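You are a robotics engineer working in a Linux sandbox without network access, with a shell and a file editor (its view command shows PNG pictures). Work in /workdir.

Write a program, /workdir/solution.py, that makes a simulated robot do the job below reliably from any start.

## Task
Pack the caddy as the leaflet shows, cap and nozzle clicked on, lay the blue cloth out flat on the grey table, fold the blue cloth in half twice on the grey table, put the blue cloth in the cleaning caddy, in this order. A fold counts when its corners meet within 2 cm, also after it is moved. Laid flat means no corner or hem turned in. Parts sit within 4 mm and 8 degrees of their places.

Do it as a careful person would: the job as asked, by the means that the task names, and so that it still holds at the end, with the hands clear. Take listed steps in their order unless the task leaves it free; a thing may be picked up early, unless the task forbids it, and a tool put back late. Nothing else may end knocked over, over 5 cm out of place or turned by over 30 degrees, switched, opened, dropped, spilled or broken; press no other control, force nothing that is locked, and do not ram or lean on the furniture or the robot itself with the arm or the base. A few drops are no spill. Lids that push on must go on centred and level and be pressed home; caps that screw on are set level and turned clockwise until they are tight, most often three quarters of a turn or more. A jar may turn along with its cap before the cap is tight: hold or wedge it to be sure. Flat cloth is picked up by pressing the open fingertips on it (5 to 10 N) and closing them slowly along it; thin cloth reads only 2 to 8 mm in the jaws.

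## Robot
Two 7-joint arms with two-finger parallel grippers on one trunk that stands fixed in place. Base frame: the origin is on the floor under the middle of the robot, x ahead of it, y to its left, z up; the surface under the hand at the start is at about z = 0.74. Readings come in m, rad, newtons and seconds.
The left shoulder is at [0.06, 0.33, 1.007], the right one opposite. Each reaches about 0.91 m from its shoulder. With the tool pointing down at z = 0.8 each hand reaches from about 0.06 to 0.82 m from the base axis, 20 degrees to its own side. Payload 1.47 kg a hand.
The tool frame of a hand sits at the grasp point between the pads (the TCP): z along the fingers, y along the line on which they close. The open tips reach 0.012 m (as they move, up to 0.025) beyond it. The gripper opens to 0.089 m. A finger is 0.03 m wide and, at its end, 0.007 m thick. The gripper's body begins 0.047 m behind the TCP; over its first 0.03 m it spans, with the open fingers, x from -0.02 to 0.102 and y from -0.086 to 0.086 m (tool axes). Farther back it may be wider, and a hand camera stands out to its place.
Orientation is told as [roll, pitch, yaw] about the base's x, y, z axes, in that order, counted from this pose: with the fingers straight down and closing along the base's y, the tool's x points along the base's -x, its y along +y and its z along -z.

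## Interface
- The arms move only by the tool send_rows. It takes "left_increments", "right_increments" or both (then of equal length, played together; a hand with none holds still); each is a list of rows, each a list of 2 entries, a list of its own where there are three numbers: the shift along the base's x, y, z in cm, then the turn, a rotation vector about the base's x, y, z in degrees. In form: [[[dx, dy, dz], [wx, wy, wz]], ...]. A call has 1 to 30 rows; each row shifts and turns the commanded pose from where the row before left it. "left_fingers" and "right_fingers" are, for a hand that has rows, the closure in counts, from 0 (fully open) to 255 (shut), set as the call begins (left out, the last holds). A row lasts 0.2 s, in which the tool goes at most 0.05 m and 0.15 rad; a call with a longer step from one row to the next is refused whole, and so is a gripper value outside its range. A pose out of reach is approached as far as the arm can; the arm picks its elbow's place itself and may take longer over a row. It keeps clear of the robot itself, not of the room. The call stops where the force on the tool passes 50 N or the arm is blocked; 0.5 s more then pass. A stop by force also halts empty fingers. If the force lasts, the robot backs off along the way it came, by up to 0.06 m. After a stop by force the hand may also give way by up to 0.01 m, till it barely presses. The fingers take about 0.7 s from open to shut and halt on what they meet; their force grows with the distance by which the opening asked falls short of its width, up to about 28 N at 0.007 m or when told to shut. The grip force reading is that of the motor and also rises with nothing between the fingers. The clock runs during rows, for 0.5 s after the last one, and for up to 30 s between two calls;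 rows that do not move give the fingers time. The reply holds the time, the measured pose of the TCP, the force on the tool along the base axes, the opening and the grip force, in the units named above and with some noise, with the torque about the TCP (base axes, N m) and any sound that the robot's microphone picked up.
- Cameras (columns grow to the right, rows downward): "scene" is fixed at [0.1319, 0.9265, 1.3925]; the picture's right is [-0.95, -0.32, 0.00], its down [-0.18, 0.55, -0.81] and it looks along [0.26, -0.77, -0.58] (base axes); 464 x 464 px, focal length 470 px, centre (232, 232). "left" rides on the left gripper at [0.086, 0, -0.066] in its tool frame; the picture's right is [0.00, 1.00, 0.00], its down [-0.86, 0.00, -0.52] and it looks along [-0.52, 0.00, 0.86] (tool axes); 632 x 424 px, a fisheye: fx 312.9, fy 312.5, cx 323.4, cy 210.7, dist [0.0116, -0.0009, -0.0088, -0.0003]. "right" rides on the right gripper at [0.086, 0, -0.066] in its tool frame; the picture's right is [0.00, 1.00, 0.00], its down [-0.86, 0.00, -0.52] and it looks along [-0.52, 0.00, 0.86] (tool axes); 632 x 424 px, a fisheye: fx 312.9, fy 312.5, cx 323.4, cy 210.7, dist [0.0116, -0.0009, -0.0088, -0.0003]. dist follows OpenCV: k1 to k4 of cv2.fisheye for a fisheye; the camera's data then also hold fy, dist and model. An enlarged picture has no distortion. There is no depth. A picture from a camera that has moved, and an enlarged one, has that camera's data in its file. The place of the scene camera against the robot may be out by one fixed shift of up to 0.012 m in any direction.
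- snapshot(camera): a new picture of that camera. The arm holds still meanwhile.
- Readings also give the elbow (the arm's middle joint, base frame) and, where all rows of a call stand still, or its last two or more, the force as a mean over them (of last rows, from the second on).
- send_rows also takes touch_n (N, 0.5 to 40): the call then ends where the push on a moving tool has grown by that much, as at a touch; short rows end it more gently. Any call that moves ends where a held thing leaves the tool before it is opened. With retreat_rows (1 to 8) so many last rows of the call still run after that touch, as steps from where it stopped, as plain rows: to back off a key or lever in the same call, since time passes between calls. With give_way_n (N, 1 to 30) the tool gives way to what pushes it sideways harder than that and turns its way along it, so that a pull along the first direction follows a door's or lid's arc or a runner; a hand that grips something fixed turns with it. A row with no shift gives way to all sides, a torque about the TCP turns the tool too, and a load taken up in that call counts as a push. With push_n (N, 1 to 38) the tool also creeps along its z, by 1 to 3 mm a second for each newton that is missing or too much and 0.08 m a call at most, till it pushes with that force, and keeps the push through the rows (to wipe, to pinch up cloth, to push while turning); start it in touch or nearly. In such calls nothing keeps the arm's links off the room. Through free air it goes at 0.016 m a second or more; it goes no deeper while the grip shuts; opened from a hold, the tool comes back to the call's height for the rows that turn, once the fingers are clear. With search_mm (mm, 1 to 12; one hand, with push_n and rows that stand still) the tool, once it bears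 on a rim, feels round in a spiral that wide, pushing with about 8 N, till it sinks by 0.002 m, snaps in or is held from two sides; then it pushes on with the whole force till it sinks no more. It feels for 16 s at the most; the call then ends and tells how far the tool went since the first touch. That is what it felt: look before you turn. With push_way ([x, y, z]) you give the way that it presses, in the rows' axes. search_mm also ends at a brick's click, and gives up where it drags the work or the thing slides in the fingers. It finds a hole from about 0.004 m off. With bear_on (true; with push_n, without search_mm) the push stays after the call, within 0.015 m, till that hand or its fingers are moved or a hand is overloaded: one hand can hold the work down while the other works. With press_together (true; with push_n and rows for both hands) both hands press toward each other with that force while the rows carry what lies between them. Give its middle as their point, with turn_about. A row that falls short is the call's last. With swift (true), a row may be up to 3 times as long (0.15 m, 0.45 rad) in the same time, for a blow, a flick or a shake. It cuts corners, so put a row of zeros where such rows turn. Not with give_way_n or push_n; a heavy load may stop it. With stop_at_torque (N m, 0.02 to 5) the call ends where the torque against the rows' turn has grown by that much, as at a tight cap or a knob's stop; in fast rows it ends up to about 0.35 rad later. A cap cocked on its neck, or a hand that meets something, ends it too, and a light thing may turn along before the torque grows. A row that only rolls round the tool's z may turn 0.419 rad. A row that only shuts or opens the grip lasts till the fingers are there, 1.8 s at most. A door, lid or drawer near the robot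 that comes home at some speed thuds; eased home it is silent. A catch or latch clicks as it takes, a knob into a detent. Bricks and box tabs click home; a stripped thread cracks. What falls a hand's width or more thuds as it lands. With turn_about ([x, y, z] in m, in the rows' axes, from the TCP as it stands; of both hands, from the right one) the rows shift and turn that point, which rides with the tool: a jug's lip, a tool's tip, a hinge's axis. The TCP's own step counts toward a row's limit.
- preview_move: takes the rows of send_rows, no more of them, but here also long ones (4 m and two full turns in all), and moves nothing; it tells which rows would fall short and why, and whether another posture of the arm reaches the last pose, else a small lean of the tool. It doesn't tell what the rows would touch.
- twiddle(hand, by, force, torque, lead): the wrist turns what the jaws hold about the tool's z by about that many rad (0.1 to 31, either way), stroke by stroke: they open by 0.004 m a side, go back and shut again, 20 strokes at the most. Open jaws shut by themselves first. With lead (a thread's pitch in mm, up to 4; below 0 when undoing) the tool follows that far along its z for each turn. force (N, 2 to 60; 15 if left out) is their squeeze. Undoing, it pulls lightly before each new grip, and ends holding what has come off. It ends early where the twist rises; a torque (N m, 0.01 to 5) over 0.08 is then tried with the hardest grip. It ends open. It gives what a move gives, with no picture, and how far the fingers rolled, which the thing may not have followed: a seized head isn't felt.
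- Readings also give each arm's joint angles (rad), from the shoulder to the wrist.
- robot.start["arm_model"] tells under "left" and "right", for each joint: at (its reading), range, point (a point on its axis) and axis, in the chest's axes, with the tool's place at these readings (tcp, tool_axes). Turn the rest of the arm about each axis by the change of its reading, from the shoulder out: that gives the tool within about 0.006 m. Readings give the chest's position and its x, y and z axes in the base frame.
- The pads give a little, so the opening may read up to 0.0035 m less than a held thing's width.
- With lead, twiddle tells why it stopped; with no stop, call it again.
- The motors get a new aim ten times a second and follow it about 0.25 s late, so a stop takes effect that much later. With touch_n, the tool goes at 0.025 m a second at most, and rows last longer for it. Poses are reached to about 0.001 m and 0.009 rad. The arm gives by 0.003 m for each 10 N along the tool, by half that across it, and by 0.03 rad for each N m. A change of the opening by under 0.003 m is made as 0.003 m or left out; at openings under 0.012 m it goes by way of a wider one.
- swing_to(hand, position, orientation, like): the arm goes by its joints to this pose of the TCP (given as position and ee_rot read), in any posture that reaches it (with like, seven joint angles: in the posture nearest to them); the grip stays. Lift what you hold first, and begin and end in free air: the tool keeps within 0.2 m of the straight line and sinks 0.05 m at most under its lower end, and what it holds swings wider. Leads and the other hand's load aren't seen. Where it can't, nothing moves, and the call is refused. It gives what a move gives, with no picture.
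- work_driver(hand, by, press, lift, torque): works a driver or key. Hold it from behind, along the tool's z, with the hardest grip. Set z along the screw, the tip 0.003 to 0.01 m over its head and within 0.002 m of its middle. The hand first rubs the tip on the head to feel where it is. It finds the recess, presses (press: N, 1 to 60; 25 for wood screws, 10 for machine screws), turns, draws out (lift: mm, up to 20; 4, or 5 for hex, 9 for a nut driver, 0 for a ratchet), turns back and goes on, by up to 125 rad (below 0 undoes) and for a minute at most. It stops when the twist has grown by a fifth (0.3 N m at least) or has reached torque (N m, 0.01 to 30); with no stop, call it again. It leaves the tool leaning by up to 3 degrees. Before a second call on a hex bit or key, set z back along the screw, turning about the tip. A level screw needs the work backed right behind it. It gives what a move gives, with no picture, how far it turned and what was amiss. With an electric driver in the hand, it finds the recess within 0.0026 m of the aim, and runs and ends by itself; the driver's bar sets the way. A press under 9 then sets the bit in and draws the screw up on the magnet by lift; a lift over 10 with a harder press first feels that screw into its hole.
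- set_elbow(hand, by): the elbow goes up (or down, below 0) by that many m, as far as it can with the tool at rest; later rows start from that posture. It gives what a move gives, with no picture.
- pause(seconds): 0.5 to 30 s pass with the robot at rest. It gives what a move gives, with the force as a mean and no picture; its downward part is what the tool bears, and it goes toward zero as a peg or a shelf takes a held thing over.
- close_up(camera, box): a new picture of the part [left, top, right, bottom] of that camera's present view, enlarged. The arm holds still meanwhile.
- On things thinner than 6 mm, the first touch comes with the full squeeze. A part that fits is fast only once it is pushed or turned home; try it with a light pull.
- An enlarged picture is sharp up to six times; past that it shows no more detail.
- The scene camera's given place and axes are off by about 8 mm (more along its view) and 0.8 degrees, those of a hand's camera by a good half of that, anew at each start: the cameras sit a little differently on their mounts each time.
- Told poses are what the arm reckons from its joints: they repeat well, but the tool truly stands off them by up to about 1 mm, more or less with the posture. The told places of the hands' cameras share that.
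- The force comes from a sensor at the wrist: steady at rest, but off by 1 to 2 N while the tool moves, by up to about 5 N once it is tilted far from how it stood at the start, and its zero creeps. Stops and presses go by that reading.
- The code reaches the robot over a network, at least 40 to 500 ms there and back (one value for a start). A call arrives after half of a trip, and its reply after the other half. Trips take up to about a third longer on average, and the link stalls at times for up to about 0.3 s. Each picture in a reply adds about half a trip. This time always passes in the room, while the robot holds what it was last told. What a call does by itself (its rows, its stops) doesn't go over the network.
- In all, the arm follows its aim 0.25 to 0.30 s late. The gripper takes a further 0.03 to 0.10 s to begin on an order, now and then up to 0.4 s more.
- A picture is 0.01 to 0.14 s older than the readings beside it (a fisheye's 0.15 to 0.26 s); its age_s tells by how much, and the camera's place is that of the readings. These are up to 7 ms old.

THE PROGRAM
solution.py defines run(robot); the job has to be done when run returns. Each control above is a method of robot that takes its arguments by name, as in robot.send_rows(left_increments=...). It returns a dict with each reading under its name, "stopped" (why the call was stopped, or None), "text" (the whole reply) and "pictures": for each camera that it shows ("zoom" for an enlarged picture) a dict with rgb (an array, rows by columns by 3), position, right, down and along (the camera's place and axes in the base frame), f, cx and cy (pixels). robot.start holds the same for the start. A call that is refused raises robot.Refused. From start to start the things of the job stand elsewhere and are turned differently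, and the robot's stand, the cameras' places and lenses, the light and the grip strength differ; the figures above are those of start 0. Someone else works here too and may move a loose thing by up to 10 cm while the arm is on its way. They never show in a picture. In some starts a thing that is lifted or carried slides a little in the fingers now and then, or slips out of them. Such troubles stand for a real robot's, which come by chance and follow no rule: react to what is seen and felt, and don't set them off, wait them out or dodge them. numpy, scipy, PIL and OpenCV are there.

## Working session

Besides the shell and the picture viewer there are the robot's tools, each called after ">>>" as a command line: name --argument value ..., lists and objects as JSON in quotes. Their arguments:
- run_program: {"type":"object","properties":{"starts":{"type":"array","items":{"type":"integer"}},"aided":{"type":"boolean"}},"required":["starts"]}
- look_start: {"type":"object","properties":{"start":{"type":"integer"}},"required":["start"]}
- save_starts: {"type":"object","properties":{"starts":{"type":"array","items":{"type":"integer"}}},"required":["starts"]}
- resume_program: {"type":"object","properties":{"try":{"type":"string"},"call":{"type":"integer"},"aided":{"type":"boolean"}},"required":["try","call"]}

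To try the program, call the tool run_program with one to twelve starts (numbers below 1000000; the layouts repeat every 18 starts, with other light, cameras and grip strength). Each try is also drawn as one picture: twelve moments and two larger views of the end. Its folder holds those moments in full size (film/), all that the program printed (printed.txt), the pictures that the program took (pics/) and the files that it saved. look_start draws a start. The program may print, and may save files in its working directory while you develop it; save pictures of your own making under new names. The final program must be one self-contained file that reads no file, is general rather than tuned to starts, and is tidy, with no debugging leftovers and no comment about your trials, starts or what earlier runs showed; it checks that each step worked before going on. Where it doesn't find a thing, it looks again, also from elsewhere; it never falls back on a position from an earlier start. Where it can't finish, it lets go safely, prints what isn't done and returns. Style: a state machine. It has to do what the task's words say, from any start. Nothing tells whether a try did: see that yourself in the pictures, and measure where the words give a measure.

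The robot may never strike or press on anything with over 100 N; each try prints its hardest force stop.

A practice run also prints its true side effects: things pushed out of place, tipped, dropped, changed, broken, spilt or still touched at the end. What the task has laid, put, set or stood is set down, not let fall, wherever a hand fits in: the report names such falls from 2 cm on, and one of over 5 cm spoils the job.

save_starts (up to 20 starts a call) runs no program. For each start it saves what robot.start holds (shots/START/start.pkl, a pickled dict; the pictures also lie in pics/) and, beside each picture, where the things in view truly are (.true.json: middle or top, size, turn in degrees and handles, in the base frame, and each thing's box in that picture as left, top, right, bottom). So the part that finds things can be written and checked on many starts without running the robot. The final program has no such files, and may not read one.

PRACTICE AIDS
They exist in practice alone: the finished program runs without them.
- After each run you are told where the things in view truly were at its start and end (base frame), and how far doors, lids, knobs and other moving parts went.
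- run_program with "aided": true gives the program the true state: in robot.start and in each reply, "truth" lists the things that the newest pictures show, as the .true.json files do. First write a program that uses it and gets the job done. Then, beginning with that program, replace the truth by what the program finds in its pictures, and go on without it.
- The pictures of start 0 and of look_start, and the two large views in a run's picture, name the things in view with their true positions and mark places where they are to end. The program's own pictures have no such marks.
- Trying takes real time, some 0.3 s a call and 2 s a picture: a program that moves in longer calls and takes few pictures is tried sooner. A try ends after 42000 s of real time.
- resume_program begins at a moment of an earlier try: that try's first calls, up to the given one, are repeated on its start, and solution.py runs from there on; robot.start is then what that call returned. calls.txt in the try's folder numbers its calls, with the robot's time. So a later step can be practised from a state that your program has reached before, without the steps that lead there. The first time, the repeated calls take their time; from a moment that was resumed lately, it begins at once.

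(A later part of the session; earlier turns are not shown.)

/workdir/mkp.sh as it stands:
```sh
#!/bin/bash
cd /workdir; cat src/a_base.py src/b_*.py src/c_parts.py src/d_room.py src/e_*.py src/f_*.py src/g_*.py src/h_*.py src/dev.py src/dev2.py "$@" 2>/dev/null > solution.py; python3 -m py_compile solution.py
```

```bash
cd /workdir && ./mkp.sh exp/c1.py exp/full.py && wc -l solution.py src/*.py && python -c "import ast;ast.parse(open('solution.py').read())" && cat exp/full.py && ls runs | tail -5
```

```text
  2636 solution.py
   262 src/a_base.py
   247 src/a_old.py
   225 src/b_sight.py
   417 src/c_parts.py
    14 src/camx.py
   141 src/d_room.py
    40 src/dev.py
    51 src/dev2.py
   183 src/e_plan.py
   318 src/f_cloth.py
   485 src/g_pack.py
   448 src/h_fold.py
    57 src/xlib.py
  5524 total
class Patter(Folder):
    def push_to_edge(self):
        if START%2==0 and not self.attempts['pat']:
            self.attempts['pat']+=1; c=self.open_corner(); f=np.cross(self.open_side,UP); R=tool_axes(azimuth_of(self.open_side))
            p=at_height(c.point-.009*f-.017*self.open_side,TABLE+tip_length(0)+.007); self.travel({'left':overhead(.42,.3)})
            self.hover({'right':(p,R)},0); self.go({'right':[(p+.03*UP,R),(p,R),(p,R),(p,R)]},.015); rep(self,'patting'); self.shift(['right'],[.03*UP,.1*UP],.02); rep(self,'patted'); return self.check_second_fold
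        return Folder.push_to_edge(self)
CLOTHLIM[:]=[4,300]
def experiment(robot):
    j=Patter(robot); drive2(j,j.look_round)
025_start34
026_start23
027_start23
028_start0
029_start23
```

>>> run_program --starts '[0,1,2,3,4,5,6,8,11,12,13,16]' --aided true

```text
start 0: the program ran to its end; ended at 491 s after 218 calls; force stops 0; side effects: none; picture: runs/030_start0/film.png
truly, at the start (base frame, m): cleaning caddy middle [0.472, -0.429, 0.755], turned 90.0 degrees; screen spray middle [0.522, 0.172, 0.758], turned -156.0 degrees; keyboard brush middle [0.402, 0.252, 0.802], turned -66.0 degrees; air blower middle [0.544, 0.315, 0.805], turned 124.0 degrees; spray cap middle [0.347, 0.208, 0.773], turned 173.0 degrees; blower nozzle middle [0.436, 0.308, 0.764], turned -93.0 degrees; blue cloth middle [0.446, -0.007, 0.761], its own corners [[0.474, 0.104, 0.741], [0.386, -0.002, 0.741], [0.39, -0.12, 0.741], [0.54, 0.032, 0.744]], 24% lying open; grey table top [0.595, -0.085, 0.74], turned 90.0 degrees; cleaning caddy top [0.508, -0.429, 0.745], turned 90.0 degrees; parts board middle [0.402, 0.252, 0.753], turned -66.0 degrees
truly, at the end (base frame, m): cleaning caddy middle [0.478, -0.422, 0.755], turned 88.0 degrees; screen spray middle [0.357, -0.503, 0.798], turned 179.0 degrees; keyboard brush middle [0.36, -0.42, 0.802], turned -65.0 degrees; air blower middle [0.363, -0.334, 0.792], turned 78.0 degrees; spray cap middle [0.357, -0.503, 0.843], turned 33.0 degrees; blower nozzle middle [0.363, -0.334, 0.853], turned 42.0 degrees; blue cloth middle [0.54, -0.06, 0.743], its own corners [[0.464, 0.111, 0.741], [0.471, -0.236, 0.744], [0.436, -0.23, 0.742], [0.502, 0.113, 0.741]], 51% lying open; grey table top [0.595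, -0.085, 0.74], turned 90.0 degrees; cleaning caddy top [0.514, -0.423, 0.745], turned 88.0 degrees; parts board middle [0.402, 0.252, 0.753], turned -66.0 degrees; caddy leaflet middle [0.837, -0.078, 0.873], turned -96.0 degrees
truly, parts that move: cardboard file first side low ear turns from 90 (shut) to 0 (open) degrees: 0 at the start, 0 to 0 on the way, 0 at the end; cardboard file low outer wall turns from 90 (shut) to 0 (open) degrees: 0 at the start, 0 to 0 on the way, 0 at the end; cardboard file second side low ear turns from 90 (shut) to 0 (open) degrees: 0 at the start, 0 to 0 on the way, 0 at the end; cardboard file low wall top turns from 90 (shut) to 0 (open) degrees: -0 at the start, -0 to -0 on the way, -0 at the end; cardboard file low inner wall turns from 90 (shut) to 0 (open) degrees: -0 at the start, -0 to -0 on the way, -0 at the end
GIVEUP dev limit
5 packed 1 done t=482 open 0.51 top 17 MISS 38 35 [38  2  0] [-35   6  -2]

start 1: the program ran to its end; ended at 429 s after 189 calls; force stops 0; side effects: none; picture: runs/030_start1/film.png
truly, at the start (base frame, m): cleaning caddy middle [0.453, -0.323, 0.755], turned -135.0 degrees; screen spray middle [0.612, 0.462, 0.759], turned 4.0 degrees; keyboard brush middle [0.486, 0.341, 0.802], turned -87.0 degrees; air blower middle [0.639, 0.314, 0.805], turned 128.0 degrees; spray cap middle [0.362, 0.298, 0.773], turned -163.0 degrees; blower nozzle middle [0.346, 0.393, 0.746], turned 98.0 degrees; blue cloth middle [0.441, 0.025, 0.761], its own corners [[0.445, 0.136, 0.741], [0.406, 0.023, 0.741], [0.403, -0.119, 0.741], [0.537, 0.071, 0.742]], 24% lying open; grey table top [0.595, 0.015, 0.74], turned 90.0 degrees; cleaning caddy top [0.427, -0.297, 0.745],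 turned -135.0 degrees; parts board middle [0.486, 0.341, 0.753], turned -87.0 degrees
truly, at the end (base frame, m): cleaning caddy middle [0.453, -0.323, 0.755], turned -135.0 degrees; screen spray middle [0.597, -0.346, 0.798], turned 131.0 degrees; keyboard brush middle [0.536, -0.407, 0.802], turned -102.0 degrees; air blower middle [0.476, -0.465, 0.792], turned 9.0 degrees; spray cap middle [0.597, -0.346, 0.843], turned 136.0 degrees; blower nozzle middle [0.477, -0.465, 0.853], turned 157.0 degrees; blue cloth middle [0.433, 0.136, 0.754], its own corners [[0.494, 0.074, 0.755], [0.43, 0.182, 0.741], [0.521, -0.006, 0.744], [0.477, 0.194, 0.741]], 24% lying open; grey table top [0.595, 0.015, 0.74], turned 90.0 degrees; cleaning caddy top [0.428, -0.297, 0.745], turned -135.0 degrees; parts board middle [0.488, 0.326, 0.753], turned -83.0 degrees
truly, parts that move: cardboard file low outer wall turns from 90 (shut) to 0 (open) degrees: 0 at the start, 0 to 0 on the way, 0 at the end; cardboard file low wall top turns from 90 (shut) to 0 (open) degrees: -0 at the start, -0 to -0 on the way, -0 at the end; cardboard file low inner wall turns from 90 (shut) to 0 (open) degrees: -0 at the start, -0 to -0 on the way, -0 at the end
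GIVEUP dev limit
5 packed 1 done t=427 open 0.24 top 41 C [[494, 74, 15], [430, 182, 1], [521, -6,

start 2: the program ran to its end; ended at 695 s after 291 calls; force stops 0; side effects: none; picture: runs/030_start2/film.png
truly, at the start (base frame, m): cleaning caddy middle [0.472, -0.366, 0.755], turned 159.0 degrees; screen spray middle [0.449, 0.275, 0.811], turned -51.0 degrees; keyboard brush middle [0.394, 0.294, 0.802], turned -82.0 degrees; air blower middle [0.515, 0.429, 0.766], turned -172.0 degrees; spray cap middle [0.215, 0.195, 0.755], turned 109.0 degrees; blower nozzle middle [0.335, 0.322, 0.764], turned 75.0 degrees; blue cloth middle [0.444, -0.023, 0.762], its own corners [[0.472, 0.076, 0.741], [0.383, -0.019, 0.741], [0.402, -0.145, 0.741], [0.524, 0.034, 0.741]], 24% lying open; grey table top [0.595, -0.085, 0.74], turned 90.0 degrees; cleaning caddy top [0.485, -0.333, 0.745], turned 159.0 degrees; parts board middle [0.394, 0.294, 0.753], turned -82.0 degrees
truly, at the end (base frame, m): cleaning caddy middle [0.472, -0.366, 0.755], turned 159.0 degrees; screen spray middle [0.509, -0.507, 0.798], turned -112.0 degrees; keyboard brush middle [0.429, -0.476, 0.802], turned -141.0 degrees; air blower middle [0.351, -0.446, 0.792], turned -4.0 degrees; spray cap middle [0.509, -0.507, 0.843], turned 167.0 degrees; blower nozzle middle [0.347, -0.453, 0.858], turned 55.0 degrees; blue cloth middle [0.488, -0.299, 0.75], its own corners [[0.595, -0.252, 0.772], [0.577, -0.264, 0.779], [0.571, -0.259, 0.781], [0.595, -0.254, 0.764]], 26% lying open; grey table top [0.595, -0.085, 0.74], turned 90.0 degrees; cleaning caddy top [0.485, -0.333, 0.745], turned 159.0 degrees; parts board middle [0.394, 0.294, 0.753], turned -82.0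 degrees
truly, parts that move: cardboard file first side turns from 90 (shut) to 0 (open) degrees: -0 at the start, -0 to -0 on the way, -0 at the end; cardboard file low outer wall turns from 90 (shut) to 0 (open) degrees: 0 at the start, 0 to 0 on the way, 0 at the end; cardboard file second side low ear turns from 90 (shut) to 0 (open) degrees: 0 at the start, 0 to 0 on the way, 0 at the end; cardboard file second side turns from 90 (shut) to 0 (open) degrees: -0 at the start, -0 to -0 on the way, -0 at the end
RIGID LIMIT nozzle
GIVEUP dev limit
4 packed 5 done t=695 open 0.26 top 41 SPREAD xy 25 3d 29 [[10, 5, 8], [-8, -7, 15

start 3: the program ran to its end; ended at 401 s after 169 calls; force stops 0; side effects: none; picture: runs/030_start3/film.png
truly, at the start (base frame, m): cleaning caddy middle [0.467, -0.447, 0.755], turned 127.0 degrees; screen spray middle [0.473, 0.212, 0.811], turned 85.0 degrees; keyboard brush middle [0.42, 0.249, 0.802], turned -102.0 degrees; air blower middle [0.56, 0.236, 0.805], turned -67.0 degrees; spray cap middle [0.302, 0.248, 0.773], turned 34.0 degrees; blower nozzle middle [0.343, 0.19, 0.746], turned -178.0 degrees; blue cloth middle [0.359, -0.024, 0.76], its own corners [[0.404, 0.068, 0.741], [0.307, 0.009, 0.741], [0.276, -0.135, 0.741], [0.471, -0.032, 0.741]], 25% lying open; grey table top [0.595, -0.085, 0.74], turned 90.0 degrees; cleaning caddy top [0.496, -0.425, 0.745], turned 127.0 degrees; parts board middle [0.42, 0.249, 0.753], turned -102.0 degrees
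truly, at the end (base frame, m): cleaning caddy middle [0.464, -0.451, 0.755], turned 126.0 degrees; screen spray middle [0.419, -0.589, 0.798], turned -2.0 degrees; keyboard brush middle [0.368, -0.521, 0.802], turned 169.0 degrees; air blower middle [0.319, -0.452, 0.792], turned 173.0 degrees; spray cap middle [0.419, -0.589, 0.843], turned -64.0 degrees; blower nozzle middle [0.319, -0.452, 0.853], turned 0.0 degrees; blue cloth middle [0.38, -0.051, 0.755], its own corners [[0.35, -0.13, 0.742], [0.408, 0.006, 0.741], [0.3, -0.177, 0.761], [0.43, -0.048, 0.746]], 30% lying open; grey table top [0.595, -0.085, 0.74], turned 90.0 degrees; cleaning caddy top [0.493, -0.43, 0.745], turned 126.0 degrees; parts board middle [0.42, 0.249, 0.753], turned -102.0 degrees
GIVEUP dev limit
5 packed 1 done t=396 open 0.30 top 45 C [[350, -130, 2], [408, 6, 1], [300, -177,

start 4: the program ran to its end; ended at 486 s after 216 calls; force stops 0; side effects: none; picture: runs/030_start4/film.png
truly, at the start (base frame, m): cleaning caddy middle [0.435, -0.289, 0.755], turned 151.0 degrees; screen spray middle [0.458, 0.396, 0.811], turned -94.0 degrees; keyboard brush middle [0.396, 0.401, 0.802], turned -94.0 degrees; air blower middle [0.52, 0.287, 0.766], turned 3.0 degrees; spray cap middle [0.224, 0.464, 0.754], turned -156.0 degrees; blower nozzle middle [0.409, 0.352, 0.746], turned -78.0 degrees; blue cloth middle [0.41, 0.029, 0.763], its own corners [[0.447, 0.132, 0.741], [0.374, 0.061, 0.741], [0.345, -0.113, 0.741], [0.52, 0.069, 0.742]], 26% lying open; grey table top [0.595, 0.015, 0.74], turned 90.0 degrees; cleaning caddy top [0.452, -0.257, 0.745], turned 151.0 degrees; parts board middle [0.396, 0.401, 0.753], turned -94.0 degrees
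truly, at the end (base frame, m): cleaning caddy middle [0.435, -0.288, 0.755], turned 151.0 degrees; screen spray middle [0.454, -0.433, 0.798], turned 126.0 degrees; keyboard brush middle [0.378, -0.392, 0.802], turned -109.0 degrees; air blower middle [0.304, -0.351, 0.792], turned 32.0 degrees; spray cap middle [0.454, -0.433, 0.843], turned -8.0 degrees; blower nozzle middle [0.304, -0.351, 0.853], turned 105.0 degrees; blue cloth middle [0.479, -0.103, 0.761], its own corners [[0.581, 0.012, 0.741], [0.506, -0.031, 0.741], [0.338, -0.118, 0.746], [0.602, -0.171, 0.745]], 28% lying open; grey table top [0.595, 0.015, 0.74], turned 90.0 degrees; cleaning caddy top [0.452, -0.257, 0.745], turned 151.0 degrees
truly, parts that move: cardboard file low outer wall turns from 90 (shut) to 0 (open) degrees: 0 at the start, 0 to 0 on the way, 0 at the end; cardboard file low wall top turns from 90 (shut) to 0 (open) degrees: -0 at the start, -0 to -0 on the way, -0 at the end
GIVEUP dev limit
5 packed 1 done t=476 open 0.28 top 55 C [[581, 12, 1], [506, -31, 1], [338, -118,

start 5: the program ran to its end; ended at 429 s after 177 calls; force stops 0; side effects: none; picture: runs/030_start5/film.png
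truly, at the start (base frame, m): cleaning caddy middle [0.417, -0.348, 0.755], turned 25.0 degrees; screen spray middle [0.561, 0.254, 0.758], turned -175.0 degrees; keyboard brush middle [0.393, 0.349, 0.802], turned -86.0 degrees; air blower middle [0.533, 0.464, 0.766], turned -2.0 degrees; spray cap middle [0.336, 0.379, 0.773], turned 66.0 degrees; blower nozzle middle [0.205, 0.307, 0.746], turned -29.0 degrees; blue cloth middle [0.45, 0.09, 0.759], its own corners [[0.491, 0.197, 0.741], [0.421, 0.1, 0.741], [0.368, -0.042, 0.741], [0.555, 0.11, 0.742]], 26% lying open; grey table top [0.595, 0.015, 0.74], turned 90.0 degrees; cleaning caddy top [0.432, -0.381, 0.745], turned 25.0 degrees; parts board middle [0.393, 0.349, 0.753], turned -86.0 degrees
truly, at the end (base frame, m): cleaning caddy middle [0.418, -0.347, 0.755], turned 24.0 degrees; screen spray middle [0.293, -0.275, 0.798], turned 106.0 degrees; keyboard brush middle [0.37, -0.239, 0.802], turned -130.0 degrees; air blower middle [0.448, -0.205, 0.792], turned 124.0 degrees; spray cap middle [0.293, -0.275, 0.843], turned 21.0 degrees; blower nozzle middle [0.448, -0.205, 0.853], turned -164.0 degrees; blue cloth middle [0.434, -0.367, 0.757], its own corners [[0.56, -0.412, 0.747], [0.557, -0.41, 0.754], [0.559, -0.403, 0.753], [0.468, -0.372, 0.75]], 26% lying open; grey table top [0.595, 0.015, 0.74], turned 90.0 degrees; cleaning caddy top [0.433, -0.38, 0.745], turned 24.0 degrees; blue plug middle [0.482, -0.779, 0.746], turned 0.0 degrees; blue plug middle [0.534, -0.787, 0.746], turned 0.0 degrees; parts board middle [0.393, 0.349, 0.753], turned -86.0 degrees
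truly, parts that move: cardboard file low inner wall turns from 90 (shut) to 0 (open) degrees: -0 at the start, -0 to -0 on the way, -0 at the end
5 packed 5 done t=429 open 0.26 top 59 MISS 100 7 [-92  40   3] [ 2  7 -1]

start 6: the program ran to its end; ended at 635 s after 260 calls; force stops 0; side effects: none; picture: runs/030_start6/film.png
truly, at the start (base frame, m): cleaning caddy middle [0.459, -0.435, 0.755], turned -161.0 degrees; screen spray middle [0.577, 0.344, 0.811], turned 51.0 degrees; keyboard brush middle [0.483, 0.288, 0.802], turned -76.0 degrees; air blower middle [0.633, 0.223, 0.766], turned -168.0 degrees; spray cap middle [0.352, 0.328, 0.754], turned -169.0 degrees; blower nozzle middle [0.532, 0.311, 0.764], turned 124.0 degrees; blue cloth middle [0.413, -0.066, 0.761], its own corners [[0.434, 0.034, 0.741], [0.351, -0.059, 0.741], [0.374, -0.185, 0.741], [0.496, -0.016, 0.741]], 25% lying open; grey table top [0.595, -0.085, 0.74], turned 90.0 degrees; cleaning caddy top [0.447, -0.401, 0.745], turned -161.0 degrees; parts board middle [0.483, 0.288, 0.753], turned -76.0 degrees
truly, at the end (base frame, m): cleaning caddy middle [0.464, -0.43, 0.755], turned -162.0 degrees; screen spray middle [0.582, -0.516, 0.798], turned -39.0 degrees; keyboard brush middle [0.5, -0.542, 0.802], turned -122.0 degrees; air blower middle [0.42, -0.569, 0.792], turned 8.0 degrees; spray cap middle [0.582, -0.516, 0.843], turned 74.0 degrees; blower nozzle middle [0.42, -0.569, 0.853], turned -58.0 degrees; blue cloth middle [0.443, -0.39, 0.755], its own corners [[0.513, -0.285, 0.749], [0.515, -0.284, 0.748], [0.526, -0.283, 0.746], [0.426, -0.481, 0.761]], 27% lying open; grey table top [0.595, -0.085, 0.74], turned 90.0 degrees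; cleaning caddy top [0.453, -0.396, 0.745], turned -162.0 degrees; blue plug middle [0.482, -0.879, 0.746], turned 0.0 degrees
truly, parts that move: cardboard file low inner wall turns from 90 (shut) to 0 (open) degrees: -0 at the start, -0 to -0 on the way, -0 at the end
5 packed 5 done t=635 open 0.27 top 38 C [[513, -285, 9], [515, -284, 8], [526, -2

start 8: the program ran to its end; ended at 603 s after 249 calls; force stops 0; side effects: none; picture: runs/030_start8/film.png
truly, at the start (base frame, m): cleaning caddy middle [0.445, -0.357, 0.755], turned -143.0 degrees; screen spray middle [0.314, 0.271, 0.811], turned -145.0 degrees; keyboard brush middle [0.392, 0.246, 0.802], turned -106.0 degrees; air blower middle [0.61, 0.161, 0.766], turned 86.0 degrees; spray cap middle [0.421, 0.339, 0.755], turned -103.0 degrees; blower nozzle middle [0.265, 0.3, 0.764], turned 166.0 degrees; blue cloth middle [0.444, -0.012, 0.759], its own corners [[0.477, 0.078, 0.741], [0.372, 0.005, 0.741], [0.369, -0.109, 0.741], [0.568, 0.027, 0.746]], 28% lying open; grey table top [0.595, -0.085, 0.74], turned 90.0 degrees; cleaning caddy top [0.423, -0.328, 0.745], turned -143.0 degrees; parts board middle [0.392, 0.246, 0.753], turned -106.0 degrees; caddy leaflet middle [0.85, -0.087, 0.873], turned -86.0 degrees
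truly, at the end (base frame, m): cleaning caddy middle [0.445, -0.357, 0.755], turned -143.0 degrees; screen spray middle [0.584, -0.399, 0.798], turned 141.0 degrees; keyboard brush middle [0.516, -0.451, 0.802], turned -166.0 degrees; air blower middle [0.449, -0.503, 0.792], turned 3.0 degrees; spray cap middle [0.584, -0.399, 0.843], turned -100.0 degrees; blower nozzle middle [0.449, -0.503, 0.853], turned 137.0 degrees; blue cloth middle [0.444, -0.351, 0.763], its own corners [[0.44, -0.223, 0.759], [0.457, -0.21, 0.748], [0.462, -0.207, 0.746], [0.498, -0.523, 0.809]], 30% lying open; grey table top [0.595, -0.085, 0.74], turned 90.0 degrees; cleaning caddy top [0.423, -0.328, 0.745], turned -143.0 degrees
5 packed 5 done t=603 open 0.30 top 69 C [[440, -223, 19], [457, -210, 8], [462, -

start 11: the program ran to its end; ended at 435 s after 213 calls; force stops 0; side effects: cc cloth is still touched; picture: runs/030_start11/film.png
truly, at the start (base frame, m): cleaning caddy middle [0.45, -0.466, 0.755], turned -26.0 degrees; screen spray middle [0.576, 0.209, 0.758], turned 9.0 degrees; keyboard brush middle [0.425, 0.297, 0.802], turned -81.0 degrees; air blower middle [0.523, 0.431, 0.766], turned 2.0 degrees; spray cap middle [0.256, 0.221, 0.754], turned -57.0 degrees; blower nozzle middle [0.334, 0.277, 0.764], turned 93.0 degrees; blue cloth middle [0.369, -0.01, 0.761], its own corners [[0.395, 0.085, 0.741], [0.307, 0.003, 0.741], [0.332, -0.136, 0.741], [0.456, 0.043, 0.741]], 25% lying open; grey table top [0.595, -0.085, 0.74], turned 90.0 degrees; cleaning caddy top [0.434, -0.498, 0.745], turned -26.0 degrees; parts board middle [0.425, 0.297, 0.753], turned -81.0 degrees
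truly, at the end (base frame, m): cleaning caddy middle [0.449, -0.466, 0.755], turned -27.0 degrees; screen spray middle [0.427, -0.322, 0.798], turned 47.0 degrees; keyboard brush middle [0.502, -0.361, 0.802], turned -111.0 degrees; air blower middle [0.578, -0.399, 0.792], turned -63.0 degrees; spray cap middle [0.427, -0.322, 0.843], turned -98.0 degrees; blower nozzle middle [0.578, -0.399, 0.853], turned -93.0 degrees; blue cloth middle [0.243, -0.106, 0.75], its own corners [[0.179, 0.032, 0.707], [0.203, -0.074, 0.742], [0.19, -0.152, 0.631], [0.28, -0.145, 0.797]], 23% lying open; grey table top [0.595, -0.085, 0.74], turned 90.0 degrees; cleaning caddy top [0.433, -0.498, 0.745], turned -27.0 degrees
truly, parts that move: cardboard file low outer wall turns from 90 (shut) to 0 (open) degrees: 0 at the start, 0 to 0 on the way, 0 at the end; cardboard file low wall top turns from 90 (shut) to 0 (open) degrees: -0 at the start, -0 to -0 on the way, -0 at the end; cardboard file low inner wall turns from 90 (shut) to 0 (open) degrees: -0 at the start, -0 to -0 on the way, -0 at the end
GIVEUP dev limit
5 packed 1 done t=428 open 0.23 top 57 C [[179, 32, -33], [203, -74, 2], [190, -15

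start 12: the program ran to its end; ended at 394 s after 185 calls; force stops 0; side effects: none; picture: runs/030_start12/film.png
truly, at the start (base frame, m): cleaning caddy middle [0.446, -0.427, 0.755], turned 46.0 degrees; screen spray middle [0.567, 0.428, 0.759], turned 169.0 degrees; keyboard brush middle [0.512, 0.303, 0.802], turned -100.0 degrees; air blower middle [0.731, 0.195, 0.766], turned 20.0 degrees; spray cap middle [0.648, 0.318, 0.773], turned -69.0 degrees; blower nozzle middle [0.424, 0.266, 0.746], turned -140.0 degrees; blue cloth middle [0.493, -0.031, 0.763], its own corners [[0.51, 0.071, 0.741], [0.452, -0.034, 0.741], [0.469, -0.177, 0.741], [0.566, 0.043, 0.747]], 26% lying open; grey table top [0.595, -0.085, 0.74], turned 90.0 degrees; cleaning caddy top [0.472, -0.452, 0.745], turned 46.0 degrees; parts board middle [0.512, 0.303, 0.753], turned -100.0 degrees
truly, at the end (base frame, m): cleaning caddy middle [0.446, -0.428, 0.755], turned 47.0 degrees; screen spray middle [0.303, -0.408, 0.798], turned -40.0 degrees; keyboard brush middle [0.362, -0.347, 0.802], turned -130.0 degrees; air blower middle [0.419, -0.284, 0.792], turned -80.0 degrees; spray cap middle [0.303, -0.408, 0.843], turned -91.0 degrees; blower nozzle middle [0.419, -0.284, 0.853], turned 60.0 degrees; blue cloth middle [0.525, -0.14, 0.755], its own corners [[0.532, -0.107, 0.741], [0.624, -0.144, 0.769], [0.304, -0.181, 0.744], [0.642, -0.23, 0.748]], 32% lying open; grey table top [0.595, -0.085, 0.74], turned 90.0 degrees; cleaning caddy top [0.473, -0.453, 0.745], turned 47.0 degrees; parts board middle [0.517, 0.326, 0.753], turned -102.0 degrees
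truly, parts that move: cardboard file low inner wall turns from 90 (shut) to 0 (open) degrees: -0 at the start, -0 to -0 on the way, -0 at the end; cardboard file low wall top turns from 90 (shut) to 0 (open) degrees: -0 at the start, -0 to -0 on the way, -0 at the end; cardboard file low outer wall turns from 90 (shut) to 0 (open) degrees: 0 at the start, 0 to 0 on the way, 0 at the end
GIVEUP dev limit
5 packed 1 done t=381 open 0.32 top 61 C [[532, -107, 1], [624, -144, 29], [304, -

start 13: the program ran to its end; ended at 548 s after 222 calls; force stops 0; side effects: none; picture: runs/030_start13/film.png
truly, at the start (base frame, m): cleaning caddy middle [0.453, -0.346, 0.755], turned 119.0 degrees; screen spray middle [0.36, 0.147, 0.759], turned 4.0 degrees; keyboard brush middle [0.382, 0.275, 0.802], turned -84.0 degrees; air blower middle [0.533, 0.298, 0.805], turned -96.0 degrees; spray cap middle [0.454, 0.306, 0.773], turned -95.0 degrees; blower nozzle middle [0.348, 0.271, 0.764], turned 99.0 degrees; blue cloth middle [0.392, -0.056, 0.763], its own corners [[0.403, 0.055, 0.741], [0.338, -0.037, 0.741], [0.352, -0.171, 0.741], [0.481, 0.006, 0.741]], 23% lying open; grey table top [0.595, -0.085, 0.74], turned 90.0 degrees; cleaning caddy top [0.484, -0.329, 0.745], turned 119.0 degrees; parts board middle [0.382, 0.275, 0.753], turned -84.0 degrees; caddy leaflet middle [0.845, -0.112, 0.873], turned -89.0 degrees
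truly, at the end (base frame, m): cleaning caddy middle [0.453, -0.346, 0.755], turned 119.0 degrees; screen spray middle [0.391, -0.477, 0.798], turned 178.0 degrees; keyboard brush middle [0.351, -0.404, 0.802], turned -54.0 degrees; air blower middle [0.31, -0.33, 0.792], turned -96.0 degrees; spray cap middle [0.391, -0.477, 0.843], turned 175.0 degrees; blower nozzle middle [0.349, 0.271, 0.764], turned 98.0 degrees; blue cloth middle [0.494, -0.394, 0.76], its own corners [[0.539, -0.419, 0.765], [0.55, -0.227, 0.755], [0.557, -0.225, 0.76], [0.466, -0.419, 0.746]], 35% lying open; grey table top [0.595, -0.085, 0.74], turned 90.0 degrees; cleaning caddy top [0.485, -0.329, 0.745], turned 119.0 degrees; blue plug middle [0.482, -0.879, 0.746], turned 0.0 degrees
RIGID LIMIT cap
3 packed 5 done t=548 open 0.35 top 69 MISS 75 8 [-73   0 -19] [7 2 5]

start 16: the program ran to its end; ended at 516 s after 229 calls; force stops 0; side effects: none; picture: runs/030_start16/film.png
truly, at the start (base frame, m): cleaning caddy middle [0.446, -0.447, 0.755], turned 39.0 degrees; screen spray middle [0.449, 0.298, 0.811], turned -95.0 degrees; keyboard brush middle [0.387, 0.304, 0.802], turned -95.0 degrees; air blower middle [0.244, 0.428, 0.766], turned -8.0 degrees; spray cap middle [0.255, 0.278, 0.773], turned 152.0 degrees; blower nozzle middle [0.344, 0.345, 0.764], turned 89.0 degrees; blue cloth middle [0.454, -0.088, 0.761], its own corners [[0.472, 0.016, 0.741], [0.422, -0.083, 0.741], [0.406, -0.22, 0.741], [0.557, -0.029, 0.742]], 27% lying open; grey table top [0.595, -0.085, 0.74], turned 90.0 degrees; cleaning caddy top [0.469, -0.476, 0.745], turned 39.0 degrees; parts board middle [0.387, 0.304, 0.753], turned -95.0 degrees; teal t-shirt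 middle [0.813, -0.486, 0.776], its own corners (two of the hem, then the upper outer ends) [[0.734, -0.49, 0.745], [0.806, -0.482, 0.745], [0.862, -0.584, 0.745], [0.758, -0.409, 0.745]], the middle of its top edge [0.897, -0.509, 0.749], 20% lying open
truly, at the end (base frame, m): cleaning caddy middle [0.447, -0.447, 0.755], turned 39.0 degrees; screen spray middle [0.306, -0.407, 0.798], turned -78.0 degrees; keyboard brush middle [0.373, -0.355, 0.802], turned -94.0 degrees; air blower middle [0.44, -0.301, 0.792], turned 130.0 degrees; spray cap middle [0.306, -0.407, 0.843], turned 98.0 degrees; blower nozzle middle [0.44, -0.301, 0.853], turned 14.0 degrees; blue cloth middle [0.478, -0.467, 0.757], its own corners [[0.59, -0.47, 0.746], [0.6, -0.479, 0.771], [0.602, -0.474, 0.769], [0.53, -0.461, 0.746]], 25% lying open; grey table top [0.595, -0.085, 0.74], turned 90.0 degrees; cleaning caddy top [0.469, -0.475, 0.745], turned 39.0 degrees
5 packed 5 done t=516 open 0.25 top 44 SPREAD xy 73 3d 76 [[9, 1, 0], [19, -8, 25]
```

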